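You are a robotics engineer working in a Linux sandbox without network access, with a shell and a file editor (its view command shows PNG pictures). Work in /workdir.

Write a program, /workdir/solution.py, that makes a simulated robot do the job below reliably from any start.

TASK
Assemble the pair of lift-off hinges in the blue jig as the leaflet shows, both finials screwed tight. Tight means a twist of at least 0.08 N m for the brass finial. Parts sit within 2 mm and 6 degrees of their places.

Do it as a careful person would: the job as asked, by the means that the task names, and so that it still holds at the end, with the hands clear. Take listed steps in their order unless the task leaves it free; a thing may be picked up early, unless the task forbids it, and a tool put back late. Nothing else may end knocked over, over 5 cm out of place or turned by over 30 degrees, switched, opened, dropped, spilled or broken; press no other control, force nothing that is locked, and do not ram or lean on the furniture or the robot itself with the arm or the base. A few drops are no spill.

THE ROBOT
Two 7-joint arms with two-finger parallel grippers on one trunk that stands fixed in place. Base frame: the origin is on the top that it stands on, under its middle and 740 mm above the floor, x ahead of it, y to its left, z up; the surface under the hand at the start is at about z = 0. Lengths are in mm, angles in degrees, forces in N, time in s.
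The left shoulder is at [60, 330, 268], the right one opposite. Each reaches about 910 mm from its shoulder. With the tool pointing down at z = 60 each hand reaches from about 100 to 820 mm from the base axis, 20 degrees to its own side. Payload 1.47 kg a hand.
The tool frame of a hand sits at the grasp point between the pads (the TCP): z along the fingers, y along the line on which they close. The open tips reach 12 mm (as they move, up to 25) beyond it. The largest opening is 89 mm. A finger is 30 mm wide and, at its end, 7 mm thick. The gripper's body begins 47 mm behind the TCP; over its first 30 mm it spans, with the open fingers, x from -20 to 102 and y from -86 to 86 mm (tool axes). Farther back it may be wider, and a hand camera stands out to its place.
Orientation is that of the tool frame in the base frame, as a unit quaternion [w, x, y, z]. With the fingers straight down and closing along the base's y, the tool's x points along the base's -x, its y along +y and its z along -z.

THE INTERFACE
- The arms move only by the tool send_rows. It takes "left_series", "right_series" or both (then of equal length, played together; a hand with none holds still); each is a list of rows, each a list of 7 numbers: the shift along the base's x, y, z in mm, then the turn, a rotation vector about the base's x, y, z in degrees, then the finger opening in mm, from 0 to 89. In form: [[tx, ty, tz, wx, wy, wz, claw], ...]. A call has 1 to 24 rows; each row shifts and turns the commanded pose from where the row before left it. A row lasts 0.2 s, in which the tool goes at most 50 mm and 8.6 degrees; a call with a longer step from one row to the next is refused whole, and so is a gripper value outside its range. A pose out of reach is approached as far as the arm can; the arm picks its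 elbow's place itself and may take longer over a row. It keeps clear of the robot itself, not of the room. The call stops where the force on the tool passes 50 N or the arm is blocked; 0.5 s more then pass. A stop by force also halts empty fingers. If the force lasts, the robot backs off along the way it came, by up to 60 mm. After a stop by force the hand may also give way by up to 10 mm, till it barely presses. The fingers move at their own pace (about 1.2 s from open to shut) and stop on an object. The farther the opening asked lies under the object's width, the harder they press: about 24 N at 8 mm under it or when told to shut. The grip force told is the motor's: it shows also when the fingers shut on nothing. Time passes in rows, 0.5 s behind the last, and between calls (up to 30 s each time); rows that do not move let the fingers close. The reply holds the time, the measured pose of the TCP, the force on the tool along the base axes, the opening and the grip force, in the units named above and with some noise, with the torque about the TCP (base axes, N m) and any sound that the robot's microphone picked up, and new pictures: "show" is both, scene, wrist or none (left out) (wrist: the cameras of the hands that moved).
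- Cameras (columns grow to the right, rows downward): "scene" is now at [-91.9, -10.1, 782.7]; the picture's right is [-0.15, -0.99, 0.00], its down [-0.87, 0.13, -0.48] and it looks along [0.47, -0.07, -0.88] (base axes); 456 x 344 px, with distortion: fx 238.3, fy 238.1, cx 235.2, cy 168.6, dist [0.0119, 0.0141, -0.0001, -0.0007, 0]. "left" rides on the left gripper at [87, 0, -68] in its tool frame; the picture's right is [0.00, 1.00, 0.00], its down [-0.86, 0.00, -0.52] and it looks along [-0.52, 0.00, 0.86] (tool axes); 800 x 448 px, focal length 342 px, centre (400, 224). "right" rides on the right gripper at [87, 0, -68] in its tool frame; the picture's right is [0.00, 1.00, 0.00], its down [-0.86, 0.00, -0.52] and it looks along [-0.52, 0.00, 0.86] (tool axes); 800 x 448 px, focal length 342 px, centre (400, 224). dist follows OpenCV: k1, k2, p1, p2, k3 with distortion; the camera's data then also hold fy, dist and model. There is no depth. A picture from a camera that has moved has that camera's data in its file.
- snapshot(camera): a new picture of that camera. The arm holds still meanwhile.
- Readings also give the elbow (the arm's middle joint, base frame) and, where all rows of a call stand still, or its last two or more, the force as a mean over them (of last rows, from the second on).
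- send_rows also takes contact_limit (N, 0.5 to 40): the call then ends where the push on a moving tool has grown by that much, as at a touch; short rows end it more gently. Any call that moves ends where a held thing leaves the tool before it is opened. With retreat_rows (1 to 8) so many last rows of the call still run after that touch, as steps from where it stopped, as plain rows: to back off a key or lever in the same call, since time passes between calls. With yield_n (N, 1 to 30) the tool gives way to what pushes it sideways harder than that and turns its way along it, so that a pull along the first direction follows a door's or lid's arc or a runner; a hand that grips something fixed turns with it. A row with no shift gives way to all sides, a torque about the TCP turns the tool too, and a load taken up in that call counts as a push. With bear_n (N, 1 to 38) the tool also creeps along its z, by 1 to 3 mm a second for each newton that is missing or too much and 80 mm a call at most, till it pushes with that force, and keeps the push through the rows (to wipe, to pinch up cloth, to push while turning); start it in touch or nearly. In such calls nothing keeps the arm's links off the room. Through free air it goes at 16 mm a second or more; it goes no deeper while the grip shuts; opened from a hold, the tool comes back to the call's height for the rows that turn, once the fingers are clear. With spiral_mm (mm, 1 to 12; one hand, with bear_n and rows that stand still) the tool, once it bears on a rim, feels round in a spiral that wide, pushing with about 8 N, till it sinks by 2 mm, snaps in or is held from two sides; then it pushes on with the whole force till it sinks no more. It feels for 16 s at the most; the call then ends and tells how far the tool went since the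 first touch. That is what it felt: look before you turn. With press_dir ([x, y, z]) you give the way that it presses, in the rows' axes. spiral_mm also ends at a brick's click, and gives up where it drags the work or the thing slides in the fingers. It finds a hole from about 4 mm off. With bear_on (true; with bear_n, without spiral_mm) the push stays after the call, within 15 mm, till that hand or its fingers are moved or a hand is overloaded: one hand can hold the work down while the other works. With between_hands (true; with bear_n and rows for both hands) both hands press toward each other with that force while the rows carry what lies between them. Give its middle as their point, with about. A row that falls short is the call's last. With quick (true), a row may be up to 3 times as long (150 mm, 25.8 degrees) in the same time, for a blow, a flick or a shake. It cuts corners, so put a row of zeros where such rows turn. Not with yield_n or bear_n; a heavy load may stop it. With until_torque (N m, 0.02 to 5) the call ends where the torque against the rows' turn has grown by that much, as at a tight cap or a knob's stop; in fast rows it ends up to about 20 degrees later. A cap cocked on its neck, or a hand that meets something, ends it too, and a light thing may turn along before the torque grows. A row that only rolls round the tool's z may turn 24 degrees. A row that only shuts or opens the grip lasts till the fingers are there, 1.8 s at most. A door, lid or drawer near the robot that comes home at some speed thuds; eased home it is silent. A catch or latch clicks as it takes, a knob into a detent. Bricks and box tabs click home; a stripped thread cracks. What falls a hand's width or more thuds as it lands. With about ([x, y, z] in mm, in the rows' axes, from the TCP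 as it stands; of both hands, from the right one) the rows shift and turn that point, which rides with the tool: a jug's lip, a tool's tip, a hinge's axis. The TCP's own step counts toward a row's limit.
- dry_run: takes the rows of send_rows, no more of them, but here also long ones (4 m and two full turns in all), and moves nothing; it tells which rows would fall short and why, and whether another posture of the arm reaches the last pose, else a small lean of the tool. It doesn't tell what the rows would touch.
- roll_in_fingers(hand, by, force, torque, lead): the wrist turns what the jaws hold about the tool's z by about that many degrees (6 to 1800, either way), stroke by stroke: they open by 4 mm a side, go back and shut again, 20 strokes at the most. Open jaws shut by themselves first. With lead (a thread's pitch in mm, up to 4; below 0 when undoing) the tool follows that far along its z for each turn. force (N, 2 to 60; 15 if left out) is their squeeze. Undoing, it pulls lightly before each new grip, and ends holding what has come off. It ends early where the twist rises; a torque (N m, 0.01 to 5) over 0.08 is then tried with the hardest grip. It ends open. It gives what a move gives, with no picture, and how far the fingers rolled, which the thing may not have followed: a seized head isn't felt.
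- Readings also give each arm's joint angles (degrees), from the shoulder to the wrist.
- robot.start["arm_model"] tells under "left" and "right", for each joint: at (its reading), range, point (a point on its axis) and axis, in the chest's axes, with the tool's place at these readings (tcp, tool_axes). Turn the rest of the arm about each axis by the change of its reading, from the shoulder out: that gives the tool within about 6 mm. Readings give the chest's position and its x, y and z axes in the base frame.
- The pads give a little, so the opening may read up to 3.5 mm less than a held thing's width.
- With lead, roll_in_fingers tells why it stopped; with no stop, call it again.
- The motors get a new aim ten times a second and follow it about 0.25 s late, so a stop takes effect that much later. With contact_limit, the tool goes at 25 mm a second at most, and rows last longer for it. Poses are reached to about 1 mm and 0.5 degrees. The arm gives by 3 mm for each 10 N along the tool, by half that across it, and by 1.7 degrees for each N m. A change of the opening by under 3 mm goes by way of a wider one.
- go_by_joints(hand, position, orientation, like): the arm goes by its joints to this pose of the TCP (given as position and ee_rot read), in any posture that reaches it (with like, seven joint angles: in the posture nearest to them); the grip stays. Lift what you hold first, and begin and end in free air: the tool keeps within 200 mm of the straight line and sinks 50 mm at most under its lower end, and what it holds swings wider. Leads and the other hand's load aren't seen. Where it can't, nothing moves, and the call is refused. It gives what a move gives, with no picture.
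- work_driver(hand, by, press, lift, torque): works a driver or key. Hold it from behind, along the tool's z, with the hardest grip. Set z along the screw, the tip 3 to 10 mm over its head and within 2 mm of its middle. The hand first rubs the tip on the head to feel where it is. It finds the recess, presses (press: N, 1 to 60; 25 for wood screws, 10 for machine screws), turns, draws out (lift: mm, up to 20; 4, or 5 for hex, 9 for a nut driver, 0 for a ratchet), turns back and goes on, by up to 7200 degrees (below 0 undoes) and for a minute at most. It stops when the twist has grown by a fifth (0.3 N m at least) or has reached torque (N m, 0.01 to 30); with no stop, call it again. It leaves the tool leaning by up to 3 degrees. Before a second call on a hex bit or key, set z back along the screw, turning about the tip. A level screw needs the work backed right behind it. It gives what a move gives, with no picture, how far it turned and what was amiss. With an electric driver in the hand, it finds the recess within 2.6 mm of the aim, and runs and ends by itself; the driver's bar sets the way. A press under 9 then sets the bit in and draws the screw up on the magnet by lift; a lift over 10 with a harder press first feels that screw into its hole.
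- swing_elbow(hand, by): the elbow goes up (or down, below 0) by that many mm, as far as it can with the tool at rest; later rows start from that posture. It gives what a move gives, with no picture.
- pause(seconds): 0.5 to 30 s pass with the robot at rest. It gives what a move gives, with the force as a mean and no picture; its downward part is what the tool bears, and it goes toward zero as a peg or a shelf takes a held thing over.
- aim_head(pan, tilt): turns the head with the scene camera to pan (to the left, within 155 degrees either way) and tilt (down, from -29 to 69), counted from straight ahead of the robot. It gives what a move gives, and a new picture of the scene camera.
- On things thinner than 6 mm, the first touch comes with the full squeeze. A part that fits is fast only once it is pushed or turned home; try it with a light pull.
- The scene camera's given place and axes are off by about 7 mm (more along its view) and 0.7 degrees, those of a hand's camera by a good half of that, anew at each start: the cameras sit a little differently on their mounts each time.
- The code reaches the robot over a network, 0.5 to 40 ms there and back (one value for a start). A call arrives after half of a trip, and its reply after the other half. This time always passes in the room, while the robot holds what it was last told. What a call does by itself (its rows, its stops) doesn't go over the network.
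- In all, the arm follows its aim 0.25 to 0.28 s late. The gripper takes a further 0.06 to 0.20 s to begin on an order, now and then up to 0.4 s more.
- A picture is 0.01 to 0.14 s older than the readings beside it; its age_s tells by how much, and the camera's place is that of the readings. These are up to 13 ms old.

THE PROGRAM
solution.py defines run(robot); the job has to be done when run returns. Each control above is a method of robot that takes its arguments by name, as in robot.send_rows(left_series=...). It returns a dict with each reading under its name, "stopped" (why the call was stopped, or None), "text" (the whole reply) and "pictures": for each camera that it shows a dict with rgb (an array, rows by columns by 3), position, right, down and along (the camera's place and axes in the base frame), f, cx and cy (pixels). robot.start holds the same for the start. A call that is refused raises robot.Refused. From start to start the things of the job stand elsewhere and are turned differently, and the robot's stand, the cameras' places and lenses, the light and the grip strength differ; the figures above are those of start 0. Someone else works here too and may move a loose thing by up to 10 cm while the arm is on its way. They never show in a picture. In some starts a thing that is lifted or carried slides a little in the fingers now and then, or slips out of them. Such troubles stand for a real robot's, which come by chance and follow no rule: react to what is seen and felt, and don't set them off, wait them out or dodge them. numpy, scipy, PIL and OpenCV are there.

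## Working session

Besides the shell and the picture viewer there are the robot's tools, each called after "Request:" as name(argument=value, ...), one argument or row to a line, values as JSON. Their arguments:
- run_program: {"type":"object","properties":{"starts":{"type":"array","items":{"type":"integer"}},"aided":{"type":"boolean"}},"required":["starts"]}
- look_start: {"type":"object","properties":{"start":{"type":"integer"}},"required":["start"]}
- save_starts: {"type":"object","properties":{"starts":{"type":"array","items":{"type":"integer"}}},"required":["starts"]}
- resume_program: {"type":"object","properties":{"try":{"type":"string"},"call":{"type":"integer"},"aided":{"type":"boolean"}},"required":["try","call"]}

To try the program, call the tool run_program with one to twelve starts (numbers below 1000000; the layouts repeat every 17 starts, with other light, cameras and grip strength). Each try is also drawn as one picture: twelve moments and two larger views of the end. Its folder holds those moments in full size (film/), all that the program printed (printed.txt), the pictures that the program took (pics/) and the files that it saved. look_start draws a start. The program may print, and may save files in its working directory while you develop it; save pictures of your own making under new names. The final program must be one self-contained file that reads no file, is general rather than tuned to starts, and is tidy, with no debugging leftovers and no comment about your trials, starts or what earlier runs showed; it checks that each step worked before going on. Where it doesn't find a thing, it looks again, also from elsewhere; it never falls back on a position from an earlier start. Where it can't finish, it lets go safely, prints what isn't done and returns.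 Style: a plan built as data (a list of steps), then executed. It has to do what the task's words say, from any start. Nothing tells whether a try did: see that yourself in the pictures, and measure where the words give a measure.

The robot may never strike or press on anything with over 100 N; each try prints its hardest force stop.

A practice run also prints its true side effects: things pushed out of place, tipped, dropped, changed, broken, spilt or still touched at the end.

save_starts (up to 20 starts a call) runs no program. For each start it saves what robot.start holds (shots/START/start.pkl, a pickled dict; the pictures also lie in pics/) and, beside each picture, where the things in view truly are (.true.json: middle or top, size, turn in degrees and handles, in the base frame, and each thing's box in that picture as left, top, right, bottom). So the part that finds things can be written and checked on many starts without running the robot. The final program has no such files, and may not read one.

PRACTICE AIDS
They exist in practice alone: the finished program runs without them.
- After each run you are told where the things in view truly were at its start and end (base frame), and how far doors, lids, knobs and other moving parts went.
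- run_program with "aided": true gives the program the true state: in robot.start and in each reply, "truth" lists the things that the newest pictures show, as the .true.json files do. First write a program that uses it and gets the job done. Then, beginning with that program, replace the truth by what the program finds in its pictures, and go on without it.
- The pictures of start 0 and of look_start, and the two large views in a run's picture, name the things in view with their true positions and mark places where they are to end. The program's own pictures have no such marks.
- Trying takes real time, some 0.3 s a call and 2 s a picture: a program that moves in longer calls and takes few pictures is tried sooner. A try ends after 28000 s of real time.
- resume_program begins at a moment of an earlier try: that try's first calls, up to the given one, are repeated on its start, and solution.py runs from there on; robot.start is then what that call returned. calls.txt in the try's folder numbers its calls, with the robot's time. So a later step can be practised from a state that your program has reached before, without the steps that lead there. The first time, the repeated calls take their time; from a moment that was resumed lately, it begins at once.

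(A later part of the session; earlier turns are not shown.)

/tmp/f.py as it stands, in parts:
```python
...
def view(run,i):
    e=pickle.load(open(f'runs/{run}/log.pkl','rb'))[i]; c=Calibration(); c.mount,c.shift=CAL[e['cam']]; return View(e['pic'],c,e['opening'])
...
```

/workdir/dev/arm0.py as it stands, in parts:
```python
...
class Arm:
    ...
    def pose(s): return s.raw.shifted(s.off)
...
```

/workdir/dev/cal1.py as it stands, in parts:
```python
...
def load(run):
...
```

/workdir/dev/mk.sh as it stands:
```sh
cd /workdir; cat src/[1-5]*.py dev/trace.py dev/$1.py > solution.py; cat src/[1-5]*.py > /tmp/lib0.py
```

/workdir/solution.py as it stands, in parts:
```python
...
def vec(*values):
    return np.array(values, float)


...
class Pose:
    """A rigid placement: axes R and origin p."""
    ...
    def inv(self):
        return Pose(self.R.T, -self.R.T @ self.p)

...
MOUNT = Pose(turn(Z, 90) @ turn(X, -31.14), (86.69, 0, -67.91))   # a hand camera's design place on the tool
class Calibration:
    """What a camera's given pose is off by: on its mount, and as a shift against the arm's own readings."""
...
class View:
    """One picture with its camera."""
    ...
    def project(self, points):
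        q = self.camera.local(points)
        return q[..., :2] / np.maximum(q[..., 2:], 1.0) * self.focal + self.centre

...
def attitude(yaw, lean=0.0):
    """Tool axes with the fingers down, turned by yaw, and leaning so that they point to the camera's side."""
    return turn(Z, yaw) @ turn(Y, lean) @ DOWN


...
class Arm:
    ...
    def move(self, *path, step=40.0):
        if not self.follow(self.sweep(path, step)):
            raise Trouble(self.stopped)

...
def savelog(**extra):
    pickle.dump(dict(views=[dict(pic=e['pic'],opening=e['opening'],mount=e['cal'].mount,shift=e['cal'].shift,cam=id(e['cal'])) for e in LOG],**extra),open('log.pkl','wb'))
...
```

View /workdir/start0/pics/000_scene.png

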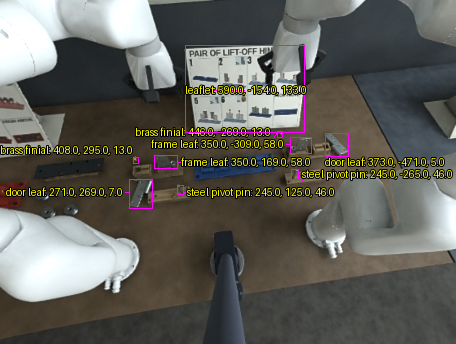

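View /workdir/start0/pics/000_right.png

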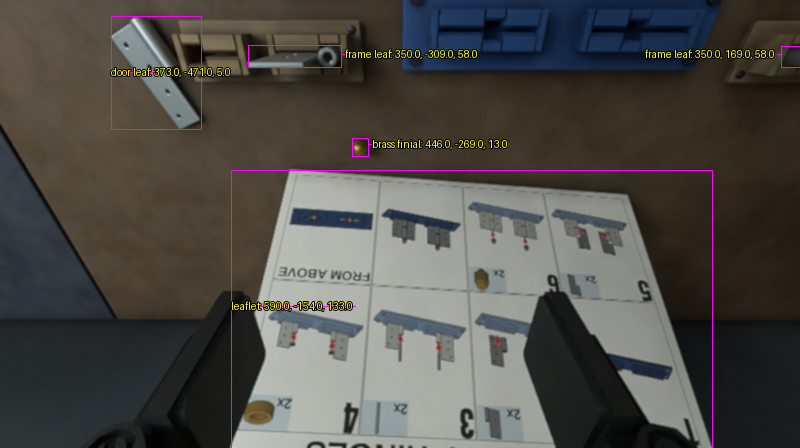

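View /workdir/start0/pics/000_left.png

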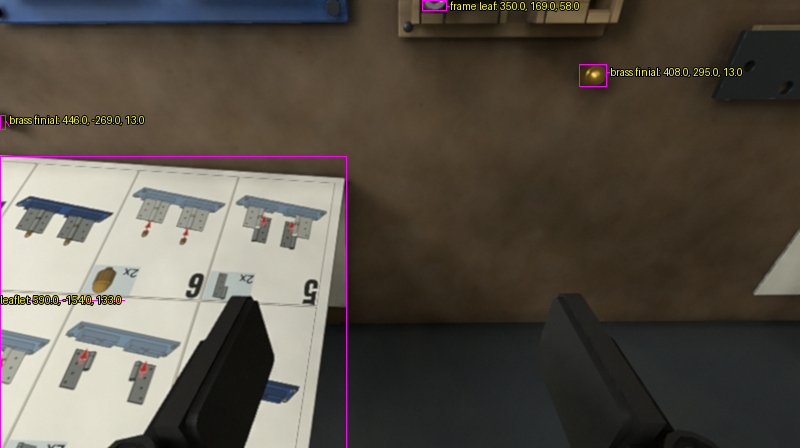

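```bash
cd /workdir; ls shots shots/0 shots/0/pics; cat shots/0/pics/000_scene.true.json | head -80; cat dev/arm0.py | head -60; cat dev/common.py; cat dev/zoom.py
```

```text
shots:
0
1
10
11
12
13
14
15
16
17
18
19
2
20
21
22
23
24
25
26
27
28
29
3
30
31
32
33
34
35
36
4
5
6
7
8
9

shots/0:
pics
start.pkl

shots/0/pics:
000_left.json
000_left.png
000_left.true.json
000_right.json
000_right.png
000_right.true.json
000_scene.json
000_scene.png
000_scene.true.json
{"time_s": 0.0, "things": [{"name": "frame leaf", "centre": [350.0, 169.0, 58.0], "size": [58.0, 16.0, 100.0], "yaw": 90.0, "tilt": 0, "foot_top_z": [8.0, 108.0], "box": [154, 155, 177, 168]}, {"name": "steel pivot pin", "centre": [245.0, 125.0, 46.0], "size": [8.0, 8.0, 76.0], "yaw": -90.0, "tilt": 0, "foot_top_z": [8.0, 84.0], "box": [177, 185, 183, 194]}, {"name": "door leaf", "centre": [271.0, 269.0, 7.0], "size": [48.0, 16.0, 100.0], "yaw": 69.0, "tilt": 85, "foot_top_z": [-6.0, 20.0], "box": [129, 179, 152, 208]}, {"name": "frame leaf", "centre": [350.0, -309.0, 58.0], "size": [58.0, 16.0, 100.0], "yaw": -90.0, "tilt": 0, "foot_top_z": [8.0, 108.0], "box": [290, 137, 311, 153]}, {"name": "steel pivot pin", "centre": [245.0, -265.0, 46.0], "size": [8.0, 8.0, 76.0], "yaw": -90.0, "tilt": 0, "foot_top_z": [8.0, 84.0], "box": [291, 169, 298, 179]}, {"name": "door leaf", "centre": [373.0, -471.0, 5.0], "size": [48.0, 16.0, 100.0], "yaw": -67.0, "tilt": 90, "foot_top_z": [-6.0, 17.0], "box": [325, 133, 348, 156]}, {"name": "brass finial", "centre": [408.0, 295.0, 13.0], "size": [17.0, 17.0, 26.0], "yaw": -129.0, "tilt": 0, "foot_top_z": [0.0, 26.0], "box": [133, 157, 138, 163]}, {"name": "brass finial", "centre": [446.0, -269.0, 13.0], "size": [17.0, 17.0, 26.0], "yaw": 63.0, "tilt": 0, "foot_top_z": [0.0, 26.0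], "box": [277, 131, 282, 137]}, {"name": "leaflet", "centre": [590.0, -154.0, 133.0], "size": [420.0, 193.0, 265.0], "yaw": -95.0, "tilt": 0, "foot_top_z": [0.0, 265.0], "box": [185, 45, 304, 132]}]}
import pickle
DOWN = np.diag([-1.0, 1, -1])
LOG=[]
def orient(yaw,lean=0): return turn(Z,yaw)@turn(Y,lean)@DOWN
class Arm:
    def __init__(s,robot,name):
        s.robot,s.name,s.side=robot,name,1 if name=='left' else -1
        s.cal=Calibration(); s.bias=np.zeros(3); s.take(robot.start); s.aim=s.raw; s.claw=89.0
    def take(s,r):
        s.reply=r; q=r[s.name+'_ee_rot']; s.raw=Pose(Rotation.from_quat([*q[1:],q[0]]).as_matrix(),r[s.name+'_position'])
        s.opening=r[s.name+'_width']; s.force=vec(*r[s.name+'_wrist_force']); s.torque=vec(*r[s.name+'_ft_torque']); s.stopped=r['stopped']
    @property
    def off(s): return s.bias+s.cal.shift
    @property
    def pose(s): return s.raw.shifted(s.off)
    @property
    def goal(s): return s.aim.shifted(s.off)
    def rows(s,path,step=40,spin=8):
        rows=[]; a=s.goal
        for b in path:
            d=b.p-a.p; v=to_rotvec(b.R@a.R.T); n=max(1,math.ceil(norm(d)/step),math.ceil(norm(v)/spin))
            rows+=[[*map(float,d/n),*map(float,v/n),float(s.claw)]]*n; a=b
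        return rows
    def send(s,rows,tag='',**k):
        for i in range(0,len(rows),24):
            s.take(s.robot.send_rows(**{s.name+'_series':rows[i:i+24]},**k))
            for r in rows[i:i+24]: s.aim=Pose(from_rotvec(r[3:6])@s.aim.R,s.aim.p+r[:3])
            e=s.raw.p-s.aim.p; er=to_rotvec(s.raw.R@s.aim.R.T)
            if s.stopped or 'bear_n' in k: s.aim=s.raw
            if s.stopped: break
        extra={a:b for a,b in s.reply.items() if not a.startswith(('left_','right_','chest','head','time','text','pictures','truth','stopped','left joints','right joints'))}
        print(f"{s.name[0]} {tag} t{s.reply['time']} p{np.round(s.pose.p,1)} e{np.round(e,1)} er{np.round(er,1)} F{s.force} T{s.torque} w{s.opening} g{s.reply[s.name+'_finger_force']}",s.stopped or '',extra or '')
    def go(s,*path,step=40,spin=8,tag='',**k): s.send(s.rows(path,step,spin),tag,**k)
    def by(s,d,**k): s.go(s.goal.shifted(vec(*d)),**k)
    def grip(s,w,n=1): s.claw=w; s.send([[0]*6+[float(w)]]*n,'grip')
    def look(s,name=''):
        r=s.robot.snapshot(camera=s.name); v=View(r['pictures'][s.name],s.cal,s.opening)
        s.bias=(v.given@MOUNT.inv()).p-s.raw.p
        LOG.append(dict(name=name,cam=s.name,pic=r['pictures'][s.name],opening=s.opening,mount=s.cal.mount,shift=s.cal.shift,truth=r.get('truth'),pose=(s.pose.p,s.pose.R,s.opening)))
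        return v
    def view(s,target,dist,yaw,lean,up=0.2,via=()):
        R=orient(yaw*s.side,lean); d=unit(R@MOUNT.R@vec(0,-up,1))
        s.go(*via,Pose(R,vec(*target)-d*dist-R@MOUNT.p),tag='view'); return s.look('view')
def savelog(): pickle.dump(LOG,open('log.pkl','wb'))
def fixtures(jig):
    B={'jig':Body('jig',jig_shape(),jig,(10,10,0.01,0.01,0.01,3))}
    for s in(1,-1):
        B['rack',s]=Body('rack',rack_shape(s),jig@Pose(None,(20,s*279.85,0)),(10,10,.01,.01,.01,3))
        B['block',s]=Body('block',block_shape(s),jig@Pose(None,(-85,s*240,0)),(10,10,.01,.01,.01,3))
    return B
def calibrate(L,R,J):
    V=[]
    for a in (L,R):
        t=vec(J[0]-20,J[1]+a.side*170,15)
        V+=[a.view(t,260,20,15),a.view(t,280,90,20),a.view(t,240,180,15),a.view(t,280,250,20)]
        a.go(Pose(orient(a.side*180),(330,a.side*330,280)),Pose(orient(a.side*90),(330,a.side*330,280)))
    B=fixtures(Pose(None,(J[0],J[1],0)))
    fit(list(B.values()),V,(10,6,4,2,2),calibrations=[L.cal,R.cal],spacing=3)
    for k,b in B.items(): print(k,b.pose.p.round(2),to_rotvec(b.pose.R).round(2),round(b.support,2))
def setup(robot):
    np.set_printoptions(suppress=True)
    L,R=Arm(robot,'left'),Arm(robot,'right')
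    L.cal.mount=vec(-1.96,-1.56,2.28,-0.61,0.17,0.31); L.cal.shift=vec(-0.2, -0.1, -0.5); L.bias=vec(0.2, 0.1, 0.5)
    R.cal.mount=vec(1.71,-0.05,0.39,-0.17,0.05,-0.14); R.cal.shift=vec(0,0.7,0.45); R.bias=vec(0, -0.7, -0.45)
    B=fixtures(Pose(None,(330,-70.5,0)))
    L.claw=L.opening; R.claw=R.opening
    return L,R,B
def dry(a,*path):
    r=a.robot.dry_run(**{a.name+'_series':a.rows(path,400,80)}); print('dry',a.name,r['text'][:400]); return 'every row' in r['text']
def show(n,P): print(n,P.p.round(2).tolist(),P.R.round(3).tolist())
def joints(a): print('   J',a.name,a.reply[a.name+'_joint angles'],a.reply[a.name+'_elbow'])

def brief(r): return ' | '.join(l for l in r['text'].splitlines() if not l.startswith(('left_','chest','head','right_joint','right_elbow','right joints','left joints')))
import sys,cv2,numpy as np
# zoom.py out scale file[:x0,y0,x1,y1][:r] ...
out=sys.argv[1]; sc=float(sys.argv[2]); ims=[]
for a in sys.argv[3:]:
    p=a.split(':'); im=cv2.imread(p[0])
    for q in p[1:]:
        if q=='r': im=cv2.rotate(im,cv2.ROTATE_180)
        elif q=='g': im=(255*(im/255.)**0.6).astype(np.uint8)
        else:
            x0,y0,x1,y1=map(int,q.split(',')); im=im[y0:y1,x0:x1]
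    ims.append(cv2.resize(im,None,fx=sc,fy=sc,interpolation=cv2.INTER_CUBIC if sc>=1 else cv2.INTER_AREA))
W=1620; rows=[];cur=[];w=0
for im in ims:
    if cur and w+im.shape[1]>W: rows.append(cur);cur=[];w=0
    cur.append(im);w+=im.shape[1]+4
rows.append(cur)
H=sum(max(i.shape[0] for i in r)+4 for r in rows); Wm=max(sum(i.shape[1]+4 for i in r) for r in rows)
o=np.zeros((H,Wm,3),np.uint8);y=0
for r in rows:
    x=0
    for i in r: o[y:y+i.shape[0],x:x+i.shape[1]]=i;x+=i.shape[1]+4
    y+=max(i.shape[0] for i in r)+4
cv2.imwrite(out,o)
```

```bash
cd /workdir; cat > /tmp/a.py <<'E'
import pickle,json,glob,numpy as np
for s in range(17):
    T={}
    for k in (s,s+17,s+34):
        try: st=pickle.load(open(f'shots/{k}/start.pkl','rb'))
        except: continue
        if k==s: print(s,'L',st['left_position'],st['left_ee_rot'],'R',st['right_position'],st['right_ee_rot'],'j7',st['left_joint angles'][6],st['right_joint angles'][6])
        for f in glob.glob(f'shots/{k}/pics/*.true.json'):
            for t in json.load(open(f))['things']:
                T[t['name'],round(t['centre'][0]/8),round(t['centre'][1]/8)]=t
    fl=[t['centre'] for t in T.values() if t['name']=='frame leaf']
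    print('    frame',fl)
    print('    ',' | '.join(f"{t['name'][:7]} {[int(c) for c in t['centre']]} y{t['yaw']:.0f} t{t['tilt']}" for k,t in sorted(T.items()) if t['name'] in('door leaf','brass finial','leaflet')))
E
python3 /tmp/a.py
```

```text
0 L [446.2, 122.9, 277.4] [0.0, 0.0, 1.0, 0.0] R [404.4, -225.1, 324.6] [0.0, 0.0, 1.0, 0.0] j7 -150.4 -138.9
    frame [[350.0, 169.0, 58.0], [350.0, -309.0, 58.0]]
     brass f [408, 295, 13] y-129 t0 | brass f [446, -269, 13] y63 t0 | door le [271, 269, 7] y69 t85 | door le [373, -471, 5] y-67 t90 | leaflet [590, -154, 133] y-95 t0
1 L [379.6, 264.6, 298.3] [0.001, 0.0, 1.0, 0.001] R [385.1, -71.8, 317.7] [0.0, 0.001, 1.0, 0.0] j7 -137.3 -141.1
    frame [[300.0, 219.0, 58.0], [300.0, -259.0, 58.0]]
     brass f [259, 332, 8] y-92 t90 | brass f [385, -366, 13] y-16 t0 | door le [364, -393, 8] y58 t93 | door le [368, 160, 5] y28 t90 | leaflet [545, -12, 133] y-85 t0
2 L [364.6, 142.9, 317.1] [0.0, 0.0, 1.0, 0.0] R [411.9, -211.1, 295.8] [0.001, 0.001, 1.0, 0.0] j7 -141.0 -138.0
    frame [[350.0, 169.0, 58.0], [350.0, -309.0, 58.0]]
     brass f [322, -76, 21] y141 t52 | brass f [350, 316, 8] y179 t90 | door le [118, 60, 5] y-179 t90 | door le [224, -432, 5] y-68 t90 | leaflet [580, -103, 133] y-97 t0
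3 L [386.1, 65.2, 322.6] [0.0, 0.0, 1.0, 0.0] R [395.1, -331.7, 313.2] [0.0, 0.0, 1.0, 0.0] j7 -141.0 -147.9
    frame [[300.0, 169.0, 58.0], [300.0, -309.0, 58.0]]
     brass f [358, -55, 13] y-140 t0 | brass f [381, -281, 13] y69 t0 | door le [305, 72, 18] y102 t105 | door le [356, -178, 8] y-120 t83 | leaflet [536, -124, 133] y-86 t0
4 L [371.8, 275.3, 335.0] [0.0, 0.0, 1.0, 0.0] R [387.6, -55.3, 279.2] [0.0, 0.0, 1.0, 0.0] j7 -137.8 -140.6
    frame [[350.0, 319.0, 58.0], [350.0, -159.0, 58.0]]
     brass f [200, 182, 13] y-95 t0 | brass f [439, -239, 13] y81 t0 | door le [186, 260, 5] y30 t90 | door le [425, 4, 5] y168 t90 | door le [425, 5, 5] y168 t90 | leaflet [579, 33, 133] y-91 t0
5 L [382.9, 81.2, 346.9] [0.0, 0.0, 1.0, 0.0] R [425.8, -322.1, 249.7] [0.0, 0.0, 1.0, 0.0] j7 -141.6 156.7
    frame [[350.0, 169.0, 58.0], [350.0, -309.0, 58.0]]
     brass f [270, -65, 13] y163 t0 | brass f [401, -329, 13] y118 t0 | door le [177, -425, 5] y137 t90 | door le [215, 285, 5] y-58 t90 | leaflet [527, -65, 133] y-99 t0
6 L [462.3, 25.2, 246.7] [0.0, 0.0, 1.0, 0.0] R [453.2, -365.4, 282.9] [0.0, 0.0, 1.0, 0.0] j7 -141.5 159.3
    frame [[350.0, 119.0, 58.0], [350.0, -359.0, 58.0]]
     brass f [328, -510, 13] y-125 t0 | brass f [405, -107, 13] y-105 t0 | door le [304, 231, 9] y-18 t90 | door le [421, -478, 9] y79 t91 | leaflet [571, -81, 133] y-96 t0
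7 L [414.8, 414.3, 252.0] [0.0, 0.0, 1.0, 0.0] R [462.4, -20.0, 322.4] [0.0, 0.0, 1.0, 0.0] j7 148.7 -141.4
    frame [[350.0, 319.0, 58.0], [350.0, -159.0, 58.0]]
     brass f [208, -203, 13] y46 t0 | brass f [382, 471, 13] y-127 t0 | door le [234, -273, 5] y83 t90 | door le [397, 212, 9] y-154 t88 | leaflet [531, 178, 133] y-81 t0
8 L [428.6, 174.0, 256.5] [0.0, 0.0, 1.0, 0.0] R [435.7, -156.4, 260.8] [0.0, 0.0, 1.0, 0.0] j7 -141.2 -140.9
    frame [[350.0, 169.0, 58.0], [350.0, -309.0, 58.0]]
     brass f [443, 287, 13] y-77 t0 | brass f [444, -338, 8] y113 t90 | door le [168, 94, 5] y142 t90 | door le [433, -415, 5] y-25 t90 | leaflet [535, -105, 133] y-95 t0
9 L [416.6, 201.4, 312.7] [0.0, 0.0, 1.0, 0.0] R [404.9, -224.1, 284.4] [0.0, 0.0, 1.0, 0.0] j7 -155.1 -138.1
    frame [[350.0, 219.0, 58.0], [350.0, -259.0, 58.0]]
     brass f [169, 18, 13] y176 t0 | brass f [339, -417, 13] y50 t0 | door le [269, 81, 9] y24 t88 | door le [393, -59, 9] y45 t95 | leaflet [595, -96, 133] y-91 t0
10 L [379.3, 265.4, 342.9] [0.0, 0.0, 1.0, 0.0] R [372.6, -119.6, 317.5] [0.0, 0.0, 1.0, 0.0] j7 -130.5 -137.9
    frame [[300.0, 269.0, 58.0], [300.0, -209.0, 58.0]]
     brass f [305, -359, 8] y52 t90 | door le [109, 138, 5] y-6 t90 | door le [216, 15, 5] y170 t90 | leaflet [536, 94, 133] y-90 t0
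11 L [462.8, 6.7, 274.1] [0.0, 0.0, 1.0, 0.0] R [118.2, -726.2, 305.9] [0.0, 0.0, 1.0, 0.0] j7 -140.1 98.3
    frame [[350.0, 69.0, 58.0], [350.0, -409.0, 58.0]]
     brass f [164, 158, 13] y28 t0 | brass f [249, -282, 13] y149 t0 | door le [81, -449, 5] y67 t90 | door le [419, 8, 7] y-156 t85 | leaflet [573, -288, 133] y-93 t0
12 L [441.5, 495.9, 247.6] [0.0, 0.0, 1.0, 0.0] R [390.0, -39.2, 310.3] [0.0, 0.001, 1.0, 0.0] j7 145.3 -139.0
    frame [[300.0, 269.0, 58.0], [300.0, -209.0, 58.0]]
     brass f [343, -6, 13] y-83 t0 | door le [177, 164, 5] y-127 t90 | door le [373, -298, 7] y-146 t85 | leaflet [524, 87, 133] y-83 t0
13 L [424.8, 183.7, 256.5] [0.0, 0.0, 1.0, 0.0] R [442.3, -136.4, 247.3] [0.0, 0.0, 1.0, 0.0] j7 -154.2 -149.7
    frame [[350.0, 219.0, 58.0], [350.0, -259.0, 58.0]]
     brass f [414, -256, 13] y-50 t0 | brass f [417, 135, 13] y-82 t0 | door le [179, 159, 5] y-168 t90 | door le [284, -172, 10] y-111 t95 | leaflet [577, 55, 133] y-96 t0
14 L [461.3, 36.3, 245.0] [0.0, 0.0, 1.0, 0.0] R [457.9, -381.5, 316.3] [0.0, 0.0, 1.0, 0.0] j7 -143.0 157.0
    frame [[300.0, 169.0, 58.0], [300.0, -309.0, 58.0]]
     brass f [209, -44, 13] y45 t0 | brass f [247, -91, 23] y115 t0 | door le [354, -468, 9] y-131 t82 | door le [360, 171, 5] y6 t90 | leaflet [481, -165, 133] y-94 t0
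15 L [435.5, 309.1, 288.8] [0.0, 0.0, 1.0, 0.0] R [442.8, -134.7, 273.5] [0.0, 0.0, 1.0, 0.0] j7 -150.2 -148.4
    frame [[350.0, 269.0, 58.0], [350.0, -209.0, 58.0]]
     brass f [254, -49, 13] y53 t0 | brass f [440, 131, 13] y-67 t0 | door le [216, -323, 5] y-52 t90 | door le [453, 381, 5] y-110 t90 | leaflet [595, 2, 133] y-92 t0
16 L [354.3, 166.9, 344.4] [0.0, 0.0, 1.0, 0.0] R [363.2, -146.6, 322.7] [0.0, 0.0, 1.0, 0.0] j7 -138.3 -138.2
    frame [[350.0, 219.0, 58.0], [350.0, -259.0, 58.0]]
     brass f [243, 326, 13] y165 t0 | brass f [387, -284, 13] y10 t0 | door le [366, -411, 9] y111 t90 | door le [438, 327, 5] y118 t90 | leaflet [568, -121, 133] y-91 t0
```

```bash
cd /workdir; cat > dev/s1.py <<'E'
SURVEY=[(-40,300,280,90,25),(-10,130,175,50,12),(-30,230,170,135,10),(-70,200,280,180,25),(-50,60,260,215,15),(-20,300,190,255,20)]
def blue_blob(view):
    xs,ys=np.arange(0,700,3.),np.arange(-600,600,3.)
    grid=np.stack(np.meshgrid(xs,ys,[18.],indexing='ij'),-1)[:,:,0]
    at=view.project(grid).astype(np.float32)
    top=cv2.remap(view.rgb,at[...,0],at[...,1],cv2.INTER_LINEAR).astype(float)+4
    blue=((top[...,2]>1.7*top[...,0])&(top[...,2]>1.25*top[...,1])).astype(np.uint8)
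    blue=cv2.morphologyEx(blue,cv2.MORPH_CLOSE,np.ones((9,15),np.uint8))
    n,lab,st,_=cv2.connectedComponentsWithStats(blue)
    k=1+st[1:,4].argmax(); pts=grid[lab==k][:,:2].astype(np.float32)
    r=cv2.minAreaRect(pts); print('blob',r)
    return vec(*r[0],0)
def run(robot):
    A=[Arm(robot,'left'),Arm(robot,'right')]
    for a in A:
        a.claw=89; a.move(Pose(attitude(a.side*90),(280,a.side*430,320)))
    r=robot.snapshot(camera='scene'); T=list(r.get('truth',[]))
    sv=View(r['pictures']['scene'],Calibration()); J=blue_blob(sv)
    for a in A:
        for x,y,h,yaw,lean in SURVEY:
            R=attitude(yaw*a.side,lean); d=R@MOUNT.R@vec(0,-0.15,1); eye=R@MOUNT.p
            t=J+vec(x,y*a.side,10); cam=t-d*((h+eye[2]-10)/-d[2])
            try: a.move(Pose(R,cam-eye))
            except Trouble as e: print('TROUBLE',e)
            r=robot.snapshot(camera=a.name); T+=r.get('truth',[])
            v=View(r['pictures'][a.name],a.calibration,a.opening)
            a.camera_gaps.append(a.pose.p-(v.given@MOUNT.inv()).p); a.calibration.shift=np.mean(a.camera_gaps,axis=0)
        a.move(Pose(attitude(a.side*90),(280,J[1]+a.side*430,320)))
    savelog(J=J,truth=T)
E
sh dev/mk.sh s1; cat > /tmp/a.py <<'E'
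import sys,pickle; sys.path.insert(0,'/workdir')
from solution import *
for s in range(37):
    st=pickle.load(open(f'shots/{s}/start.pkl','rb')); print(s,end=' ')
    blue_blob(View(st['pictures']['scene'],Calibration()))
E
python3 /tmp/a.py
```

```text
0 blob ((325.84710693359375, -71.92755126953125), (288.5531921386719, 71.6094970703125), 89.26547241210938)
1 blob ((259.4999694824219, -12.000015258789062), (287.99993896484375, 68.99998474121094), 90.0)
2 blob ((325.5, -63.0), (288.0, 69.0), 90.0)
3 blob ((277.5, -70.5), (75.0, 285.0), 0.0)
4 blob ((331.5, 84.0), (294.0, 69.0), 90.0)
5 blob ((323.9999694824219, -69.00003051757812), (65.99998474121094, 287.99993896484375), 0.0)
6 blob ((332.9999694824219, -118.5), (278.99993896484375, 59.99999237060547), 90.0)
7 blob ((324.0, 70.5), (291.0, 72.0), 90.0)
8 blob ((325.4999694824219, -73.50003051757812), (290.99993896484375, 68.99998474121094), 90.0)
9 blob ((323.4188232421875, -25.507232666015625), (67.79470825195312, 285.57769775390625), 0.716159999370575)
10 blob ((262.83599853515625, 32.96253204345703), (282.7982482910156, 67.45533752441406), 88.83085632324219)
11 blob ((324.0, -151.5), (297.0, 72.0), 90.0)
12 blob ((274.5, 34.5), (291.0, 69.0), 90.0)
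13 blob ((321.0, -30.0), (294.0, 72.0), 90.0)
14 blob ((265.5, -67.5), (291.0, 69.0), 90.0)
15 blob ((319.3323669433594, 17.883621215820312), (68.30858612060547, 294.4570007324219), 1.0809242725372314)
16 blob ((313.81390380859375, -14.828765869140625), (288.2873840332031, 71.48747253417969), 89.25594329833984)
17 blob ((319.4999694824219, -79.50003051757812), (68.99998474121094, 290.99993896484375), 0.0)
18 blob ((261.40325927734375, -16.431747436523438), (291.2710266113281, 68.29979705810547), 89.30130767822266)
19 blob ((329.9999694824219, -66.00003051757812), (281.99993896484375, 65.99998474121094), 90.0)
20 blob ((280.1800231933594, -71.86195373535156), (73.197998046875, 288.8696594238281), 1.1017061471939087)
21 blob ((319.5, 79.5), (291.0, 69.0), 90.0)
22 blob ((325.6321716308594, -64.57333374023438), (66.29483795166016, 285.240234375), 0.7161598801612854)
23 blob ((307.5, -105.0), (294.0, 75.0), 90.0)
24 blob ((307.49713134765625, 74.88758087158203), (289.4095764160156, 75.57638549804688), 88.56790161132812)
25 blob ((316.4999694824219, -72.00003051757812), (287.99993896484375, 68.99998474121094), 90.0)
26 blob ((327.7677001953125, -30.091506958007812), (76.66193389892578, 294.38177490234375), 0.6365935802459717)
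27 blob ((286.5, 36.0), (288.0, 69.0), 90.0)
28 blob ((325.4999694824219, -171.0), (293.99993896484375, 68.99998474121094), 90.0)
29 blob ((270.0, 13.5), (291.0, 72.0), 90.0)
30 blob ((331.35369873046875, -4.49822998046875), (297.4534912109375, 72.32389068603516), 89.30130767822266)
31 blob ((274.5, -66.0), (288.0, 69.0), 90.0)
32 blob ((322.5, 24.0), (294.0, 69.0), 90.0)
33 blob ((316.2619323730469, -19.503799438476562), (70.84822082519531, 291.3918762207031), 0.9093804955482483)
34 blob ((313.5, -64.5), (291.0, 69.0), 90.0)
35 blob ((269.7573547363281, -14.956161499023438), (288.4601745605469, 69.48014831542969), 89.22578430175781)
36 blob ((327.0, -73.5), (291.0, 72.0), 90.0)
```

Request:
run_program(
  starts=[0,1,2,3,4,5,6,7,8,9,10,11],
  aided=true,
)

```text
start 0: the program ran to its end; ended at 41 s after 29 calls; force stops 0; side effects: none; picture: runs/017_start0/film.png
truly, at the start (base frame, mm): frame leaf middle [350.0, 169.0, 58.0], turned 90.0 degrees; steel pivot pin middle [245.0, 125.0, 46.0], turned -90.0 degrees; door leaf middle [271.0, 269.0, 7.0], turned 69.0 degrees; frame leaf middle [350.0, -309.0, 58.0], turned -90.0 degrees; steel pivot pin middle [245.0, -265.0, 46.0], turned -90.0 degrees; door leaf middle [373.0, -471.0, 5.0], turned -67.0 degrees; brass finial middle [408.0, 295.0, 13.0], turned -129.0 degrees; brass finial middle [446.0, -269.0, 13.0], turned 63.0 degrees; leaflet middle [590.0, -154.0, 133.0], turned -95.0 degrees
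truly, at the end (base frame, mm): frame leaf middle [350.0, 169.0, 58.0], turned 90.0 degrees; steel pivot pin middle [245.0, 125.0, 46.0], turned -90.0 degrees; brass bearing ring middle [237.0, 155.0, 27.0], turned -97.0 degrees; door leaf middle [271.0, 269.0, 7.0], turned 69.0 degrees; frame leaf middle [350.0, -309.0, 58.0], turned -90.0 degrees; steel pivot pin middle [245.0, -265.0, 46.0], turned -90.0 degrees; door leaf middle [373.0, -471.0, 5.0], turned -67.0 degrees; brass finial middle [408.0, 295.0, 13.0], turned -129.0 degrees; brass finial middle [446.0, -269.0, 13.0], turned 63.0 degrees; grooved roller middle [310.0, 460.0, 9.0], turned -90.0 degrees; grooved roller middle [242.0, 495.0, 9.0], turned -90.0 degrees; grooved roller middle [310.0, 530.0, 9.0], turned -90.0 degrees; black bridge plate middle [400.0, 520.0, 21.0], turned -90.0 degrees; grooved roller middle [242.0, 565.0, 9.0], turned -90.0 degrees; guide pillar middle [185.0, -770.0, 54.0], turned -90.0 degrees; grooved roller middle [310.0, 600.0, 9.0], turned -90.0 degrees
   l t3.0 n12 p[280.8 431.9 320.2] y90 l0 e[0.8 1.9 0.2] F[-0.7, 0.4, -0.5] w89.1 j7 -97 el496   
   r t5.9 n12 p[ 280.  -430.1  320.1] y90 l0 e[ 0.  -0.1  0.1] F[0.0, 0.0, -0.5] w88.9 j7 -80 el455   
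blob ((325.87445068359375, -70.54217529296875), (291.23974609375, 71.50691223144531), 89.2838363647461)
   l t7.3 n4 p[284.2 294.2 280.8] y90 l25 e[-1.7 -0.5  0.8] F[-0.2, -1.0, 0.1] w89.1 j7 -91 el481   
   l t10.0 n7 p[331.   79.7 174.6] y50 l12 e[-0.3  1.9 -0.4] F[1.4, -0.3, 0.9] w89.1 j7 -102 el566   
   l t12.9 n11 p[282.5 175.1 170.4] y135 l10 e[0.4 1.9 0.4] F[0.0, -0.2, 0.2] w89.1 j7 -25 el495   
   l t15.0 n7 p[190.6 130.4 280.7] y180 l25 e[-0.   0.9  0.7] F[0.0, -0.2, 0.3] w89.1 j7 33 el354   
   l t16.6 n5 p[258.7 -21.6 259.7] y215 l15 e[ 0.   1.  -0.3] F[0.9, -0.6, 0.3] w89.1 j7 66 el456   
   l t19.1 n6 p[293.7 183.5 188.6] y255 l20 e[-0.3 -1.7 -1.4] F[-0.9, -0.4, 0.6] w89.1 j7 79 el416   
   l t23.9 n21 p[278.1 359.4 319.8] y90 l0 e[-1.9 -0.1 -0.2] F[0.2, 0.0, 0.4] w89.1 j7 -84 el482   
   r t25.2 n4 p[ 284.8 -434.5  279.6] y90 l25 e[-1.1  1.3 -0.4] F[-0.5, -0.1, -0.5] w88.9 j7 -87 el424   
   r t27.3 n7 p[ 331.1 -218.9  176.1] y50 l12 e[-0.2 -0.   1.1] F[-0.7, -0.2, 0.2] w88.9 j7 -93 el508   
   r t30.1 n11 p[ 282.9 -314.9  170. ] y135 l10 e[ 0.8 -0.6  0. ] F[0.5, 0.6, -0.9] w88.9 j7 -28 el429   
   r t32.1 n7 p[ 190.5 -270.2  277.6] y180 l25 e[-0.1  0.3 -2.4] F[0.0, -0.6, 0.5] w88.9 j7 18 el248   
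   r t33.6 n5 p[ 256.9 -115.6  258. ] y215 l15 e[-1.8  2.9 -2. ] F[0.0, -0.7, -1.1] w88.9 j7 54 el433   
   r t36.1 n6 p[ 291.9 -321.5  187.3] y255 l20 e[-2.1  4.8 -2.7] F[0.4, -0.5, 0.1] w88.9 j7 64 el415   
   r t40.9 n21 p[ 279.8 -498.5  319.5] y90 l0 e[-0.2  2.  -0.5] F[0.3, 1.0, -0.1] w88.9 j7 -104 el500

start 1: the program ran to its end; ended at 40 s after 29 calls; force stops 0; side effects: none; picture: runs/017_start1/film.png
truly, at the start (base frame, mm): frame leaf middle [300.0, 219.0, 58.0], turned 90.0 degrees; door leaf middle [368.0, 160.0, 5.0], turned 28.0 degrees; frame leaf middle [300.0, -259.0, 58.0], turned -90.0 degrees; door leaf middle [364.0, -393.0, 8.0], turned 58.0 degrees; brass finial middle [259.0, 332.0, 8.0], turned -92.0 degrees; brass finial middle [385.0, -366.0, 13.0], turned -16.0 degrees; leaflet middle [545.0, -12.0, 133.0], turned -85.0 degrees; grooved roller middle [260.0, 510.0, 9.0], turned -90.0 degrees; black bridge plate middle [350.0, 570.0, 21.0], turned -90.0 degrees; grooved roller middle [260.0, 580.0, 9.0], turned -90.0 degrees
truly, at the end (base frame, mm): frame leaf middle [300.0, 219.0, 58.0], turned 90.0 degrees; steel pivot pin middle [195.0, 175.0, 46.0], turned -90.0 degrees; brass bearing ring middle [206.0, 278.0, 27.0], turned 148.0 degrees; door leaf middle [368.0, 160.0, 5.0], turned 28.0 degrees; frame leaf middle [300.0, -259.0, 58.0], turned -90.0 degrees; door leaf middle [364.0, -393.0, 8.0], turned 58.0 degrees; brass finial middle [259.0, 332.0, 8.0], turned -92.0 degrees; brass finial middle [385.0, -366.0, 13.0], turned -16.0 degrees; grooved roller middle [260.0, 510.0, 9.0], turned -90.0 degrees; black bridge plate middle [350.0, 570.0, 21.0], turned -90.0 degrees; grooved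 roller middle [260.0, 580.0, 9.0], turned -90.0 degrees; grooved roller middle [192.0, 615.0, 9.0], turned -90.0 degrees; grooved roller middle [260.0, 650.0, 9.0], turned -90.0 degrees; guide pillar middle [135.0, -720.0, 54.0], turned -90.0 degrees
   l t3.0 n12 p[279.9 429.8 319.8] y90 l0 e[-0.1 -0.2 -0.2] F[-0.2, 0.0, 0.4] w88.9 j7 -80 el454   
   r t5.9 n12 p[ 277.7 -430.6  319.4] y90 l0 e[-2.3 -0.6 -0.6] F[-0.3, 0.1, 0.6] w88.8 j7 -97 el490   
blob ((259.4999694824219, -12.000015258789062), (287.99993896484375, 68.99998474121094), 90.0)
   l t7.3 n4 p[219.2 352.8 280.1] y90 l25 e[-0.3 -0.4  0.1] F[0.0, 1.4, 0.3] w88.9 j7 -77 el366   
   l t9.2 n7 p[264.4 135.4 175.5] y50 l12 e[-0.5 -0.9  0.5] F[0.5, 0.7, 0.8] w88.9 j7 -86 el526   
   l t12.0 n11 p[215.8 232.2 169.2] y135 l10 e[ 0.1  0.4 -0.8] F[1.5, 0.4, 0.2] w88.9 j7 -15 el362   
   l t14.0 n7 p[123.9 188.1 279. ] y180 l25 e[-0.4  0.1 -1. ] F[-0.5, -0.2, -0.8] w88.9 j7 36 el263   
   l t15.6 n5 p[192.5  34.9 259.9] y215 l15 e[ 0.2 -1.1 -0.1] F[0.1, -0.4, 0.4] w88.9 j7 64 el406   
   l t17.5 n6 p[226.5 242.8 188.5] y255 l20 e[-1.2 -1.  -1.5] F[-0.9, -0.3, -1.0] w88.9 j7 75 el340   
   l t22.2 n21 p[280.  417.6 319.4] y90 l0 e[ 0.  -0.4 -0.6] F[-0.2, -0.3, -0.9] w88.9 j7 -85 el473   
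   r t23.6 n4 p[ 218.7 -377.2  280.6] y90 l25 e[-0.8  0.   0.6] F[0.2, 0.0, 0.4] w88.8 j7 -101 el436   
   r t25.8 n7 p[ 265.2 -159.9  174.7] y50 l12 e[ 0.3  0.4 -0.3] F[1.0, 0.0, -0.3] w88.8 j7 -105 el532   
   r t28.5 n11 p[ 215.  -256.2  169.8] y135 l10 e[-0.7 -0.4 -0.2] F[0.2, 0.6, -0.3] w88.8 j7 -38 el332   
   r t31.3 n7 p[ 123.4 -212.1  280.1] y180 l25 e[-0.9 -0.1  0.1] F[0.3, 0.1, 0.3] w88.8 j7 53 el295   
   r t32.9 n5 p[191.2 -59.4 258.9] y215 l15 e[-1.1  0.6 -1.1] F[0.1, -0.2, 0.1] w88.8 j7 81 el488   
   r t34.9 n6 p[ 225.  -267.2  189. ] y255 l20 e[-2.7  0.6 -1. ] F[0.9, -0.3, 0.0] w88.8 j7 92 el412   
   r t39.6 n21 p[ 279.8 -441.8  320. ] y90 l0 e[-0.2  0.2  0. ] F[-0.4, 0.4, 0.2] w88.8 j7 -70 el416

start 2: the program ran to its end; ended at 41 s after 29 calls; force stops 0; side effects: none; picture: runs/017_start2/film.png
truly, at the start (base frame, mm): frame leaf middle [350.0, 169.0, 58.0], turned 90.0 degrees; door leaf middle [118.0, 60.0, 5.0], turned -179.0 degrees; frame leaf middle [350.0, -309.0, 58.0], turned -90.0 degrees; door leaf middle [224.0, -432.0, 5.0], turned -68.0 degrees; brass finial middle [350.0, 316.0, 8.0], turned 179.0 degrees; brass finial middle [322.0, -76.0, 21.0], turned 141.0 degrees; leaflet middle [580.0, -103.0, 133.0], turned -97.0 degrees; grooved roller middle [310.0, 460.0, 9.0], turned -90.0 degrees
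truly, at the end (base frame, mm): frame leaf middle [350.0, 169.0, 58.0], turned 90.0 degrees; steel pivot pin middle [245.0, 125.0, 46.0], turned -90.0 degrees; brass bearing ring middle [263.0, 198.0, 27.0], turned -135.0 degrees; door leaf middle [118.0, 60.0, 5.0], turned -179.0 degrees; frame leaf middle [350.0, -309.0, 58.0], turned -90.0 degrees; door leaf middle [224.0, -432.0, 5.0], turned -68.0 degrees; brass finial middle [350.0, 316.0, 8.0], turned 179.0 degrees; grooved roller middle [310.0, 460.0, 9.0], turned -90.0 degrees; grooved roller middle [242.0, 495.0, 9.0], turned -90.0 degrees; grooved roller middle [310.0, 530.0, 9.0], turned -90.0 degrees; black bridge plate middle [400.0, 520.0, 21.0], turned -90.0 degrees; grooved roller middle [242.0, 565.0, 9.0], turned -90.0 degrees; grooved roller middle [310.0, 600.0, 9.0], turned -90.0 degrees; guide pillar middle [185.0, -770.0, 54.0], turned -90.0 degrees; hole punch middle [135.0, -770.0, 29.0], turned -90.0 degrees; guide pillar middle [185.0, -830.0, 54.0], turned -90.0 degrees
   l t3.0 n12 p[279.8 430.2 321. ] y90 l0 e[-0.2  0.2  1. ] F[0.2, 0.7, 0.0] w88.6 j7 -91 el482   
   r t6.0 n12 p[ 279.8 -430.3  319.9] y90 l0 e[-0.2 -0.3 -0.1] F[-0.9, 0.3, -0.1] w89.0 j7 -79 el452   
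blob ((323.9999694824219, -63.000030517578125), (287.99993896484375, 65.99998474121094), 90.0)
   l t7.4 n4 p[284.8 302.3 279.1] y90 l25 e[ 0.8  0.1 -0.9] F[0.4, -0.4, 0.3] w88.6 j7 -86 el470   
   l t9.4 n7 p[328.9  86.4 174.5] y50 l12 e[-0.5  1.1 -0.5] F[-0.4, -0.7, 0.2] w88.6 j7 -100 el567   
   l t12.2 n11 p[280.1 180.4 168.7] y135 l10 e[-0.1 -0.4 -1.3] F[-0.4, 0.0, 0.9] w88.6 j7 -19 el497   
   l t14.2 n7 p[188.6 136.1 279.5] y180 l25 e[-0.2 -0.9 -0.5] F[0.5, -0.5, -0.2] w88.6 j7 37 el364   
   l t15.8 n5 p[255.3 -16.3 259.4] y215 l15 e[-1.5 -1.3 -0.6] F[-0.6, -0.1, 0.1] w88.6 j7 72 el486   
   l t17.8 n6 p[290.7 192.1 188.5] y255 l20 e[-1.5 -0.7 -1.5] F[0.0, -0.3, 0.5] w88.6 j7 85 el444   
   l t22.6 n21 p[278.  367.6 318.1] y90 l0 e[-2.   0.6 -1.9] F[-0.3, -1.7, -0.1] w88.6 j7 -80 el475   
   r t23.9 n4 p[ 283.4 -427.6  279.5] y90 l25 e[-0.6  0.6 -0.5] F[-0.1, 0.1, -0.2] w89.0 j7 -86 el423   
   r t26.0 n7 p[ 329.6 -210.2  175.2] y50 l12 e[0.2 1.1 0.2] F[0.7, -0.5, 1.1] w89.0 j7 -92 el511   
   r t28.8 n11 p[ 278.9 -305.9  168.3] y135 l10 e[-1.3  0.9 -1.7] F[-0.1, 0.4, -0.7] w89.0 j7 -26 el430   
   r t30.8 n7 p[ 188.8 -262.4  278.8] y180 l25 e[ 0.   0.6 -1.2] F[0.9, -0.2, 0.9] w89.0 j7 20 el253   
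   r t32.4 n5 p[ 257.  -107.5  258.9] y215 l15 e[ 0.2  3.5 -1.1] F[0.8, 0.5, 1.1] w89.0 j7 56 el442   
   r t35.0 n6 p[ 291.8 -317.9  190.1] y255 l20 e[-0.4  0.9  0.1] F[-0.1, -0.3, 0.9] w89.0 j7 66 el418   
   r t40.5 n21 p[ 279.3 -492.2  319.6] y90 l0 e[-0.7  0.8 -0.4] F[-0.3, -0.1, 0.2] w89.0 j7 -102 el496

start 3: the program ran to its end; ended at 38 s after 29 calls; force stops 0; side effects: none; picture: runs/017_start3/film.png
truly, at the start (base frame, mm): frame leaf middle [300.0, 169.0, 58.0], turned 90.0 degrees; door leaf middle [305.0, 72.0, 18.0], turned 102.0 degrees; frame leaf middle [300.0, -309.0, 58.0], turned -90.0 degrees; door leaf middle [356.0, -178.0, 8.0], turned -120.0 degrees; brass finial middle [358.0, -55.0, 13.0], turned -140.0 degrees; brass finial middle [381.0, -281.0, 13.0], turned 69.0 degrees; leaflet middle [536.0, -124.0, 133.0], turned -86.0 degrees
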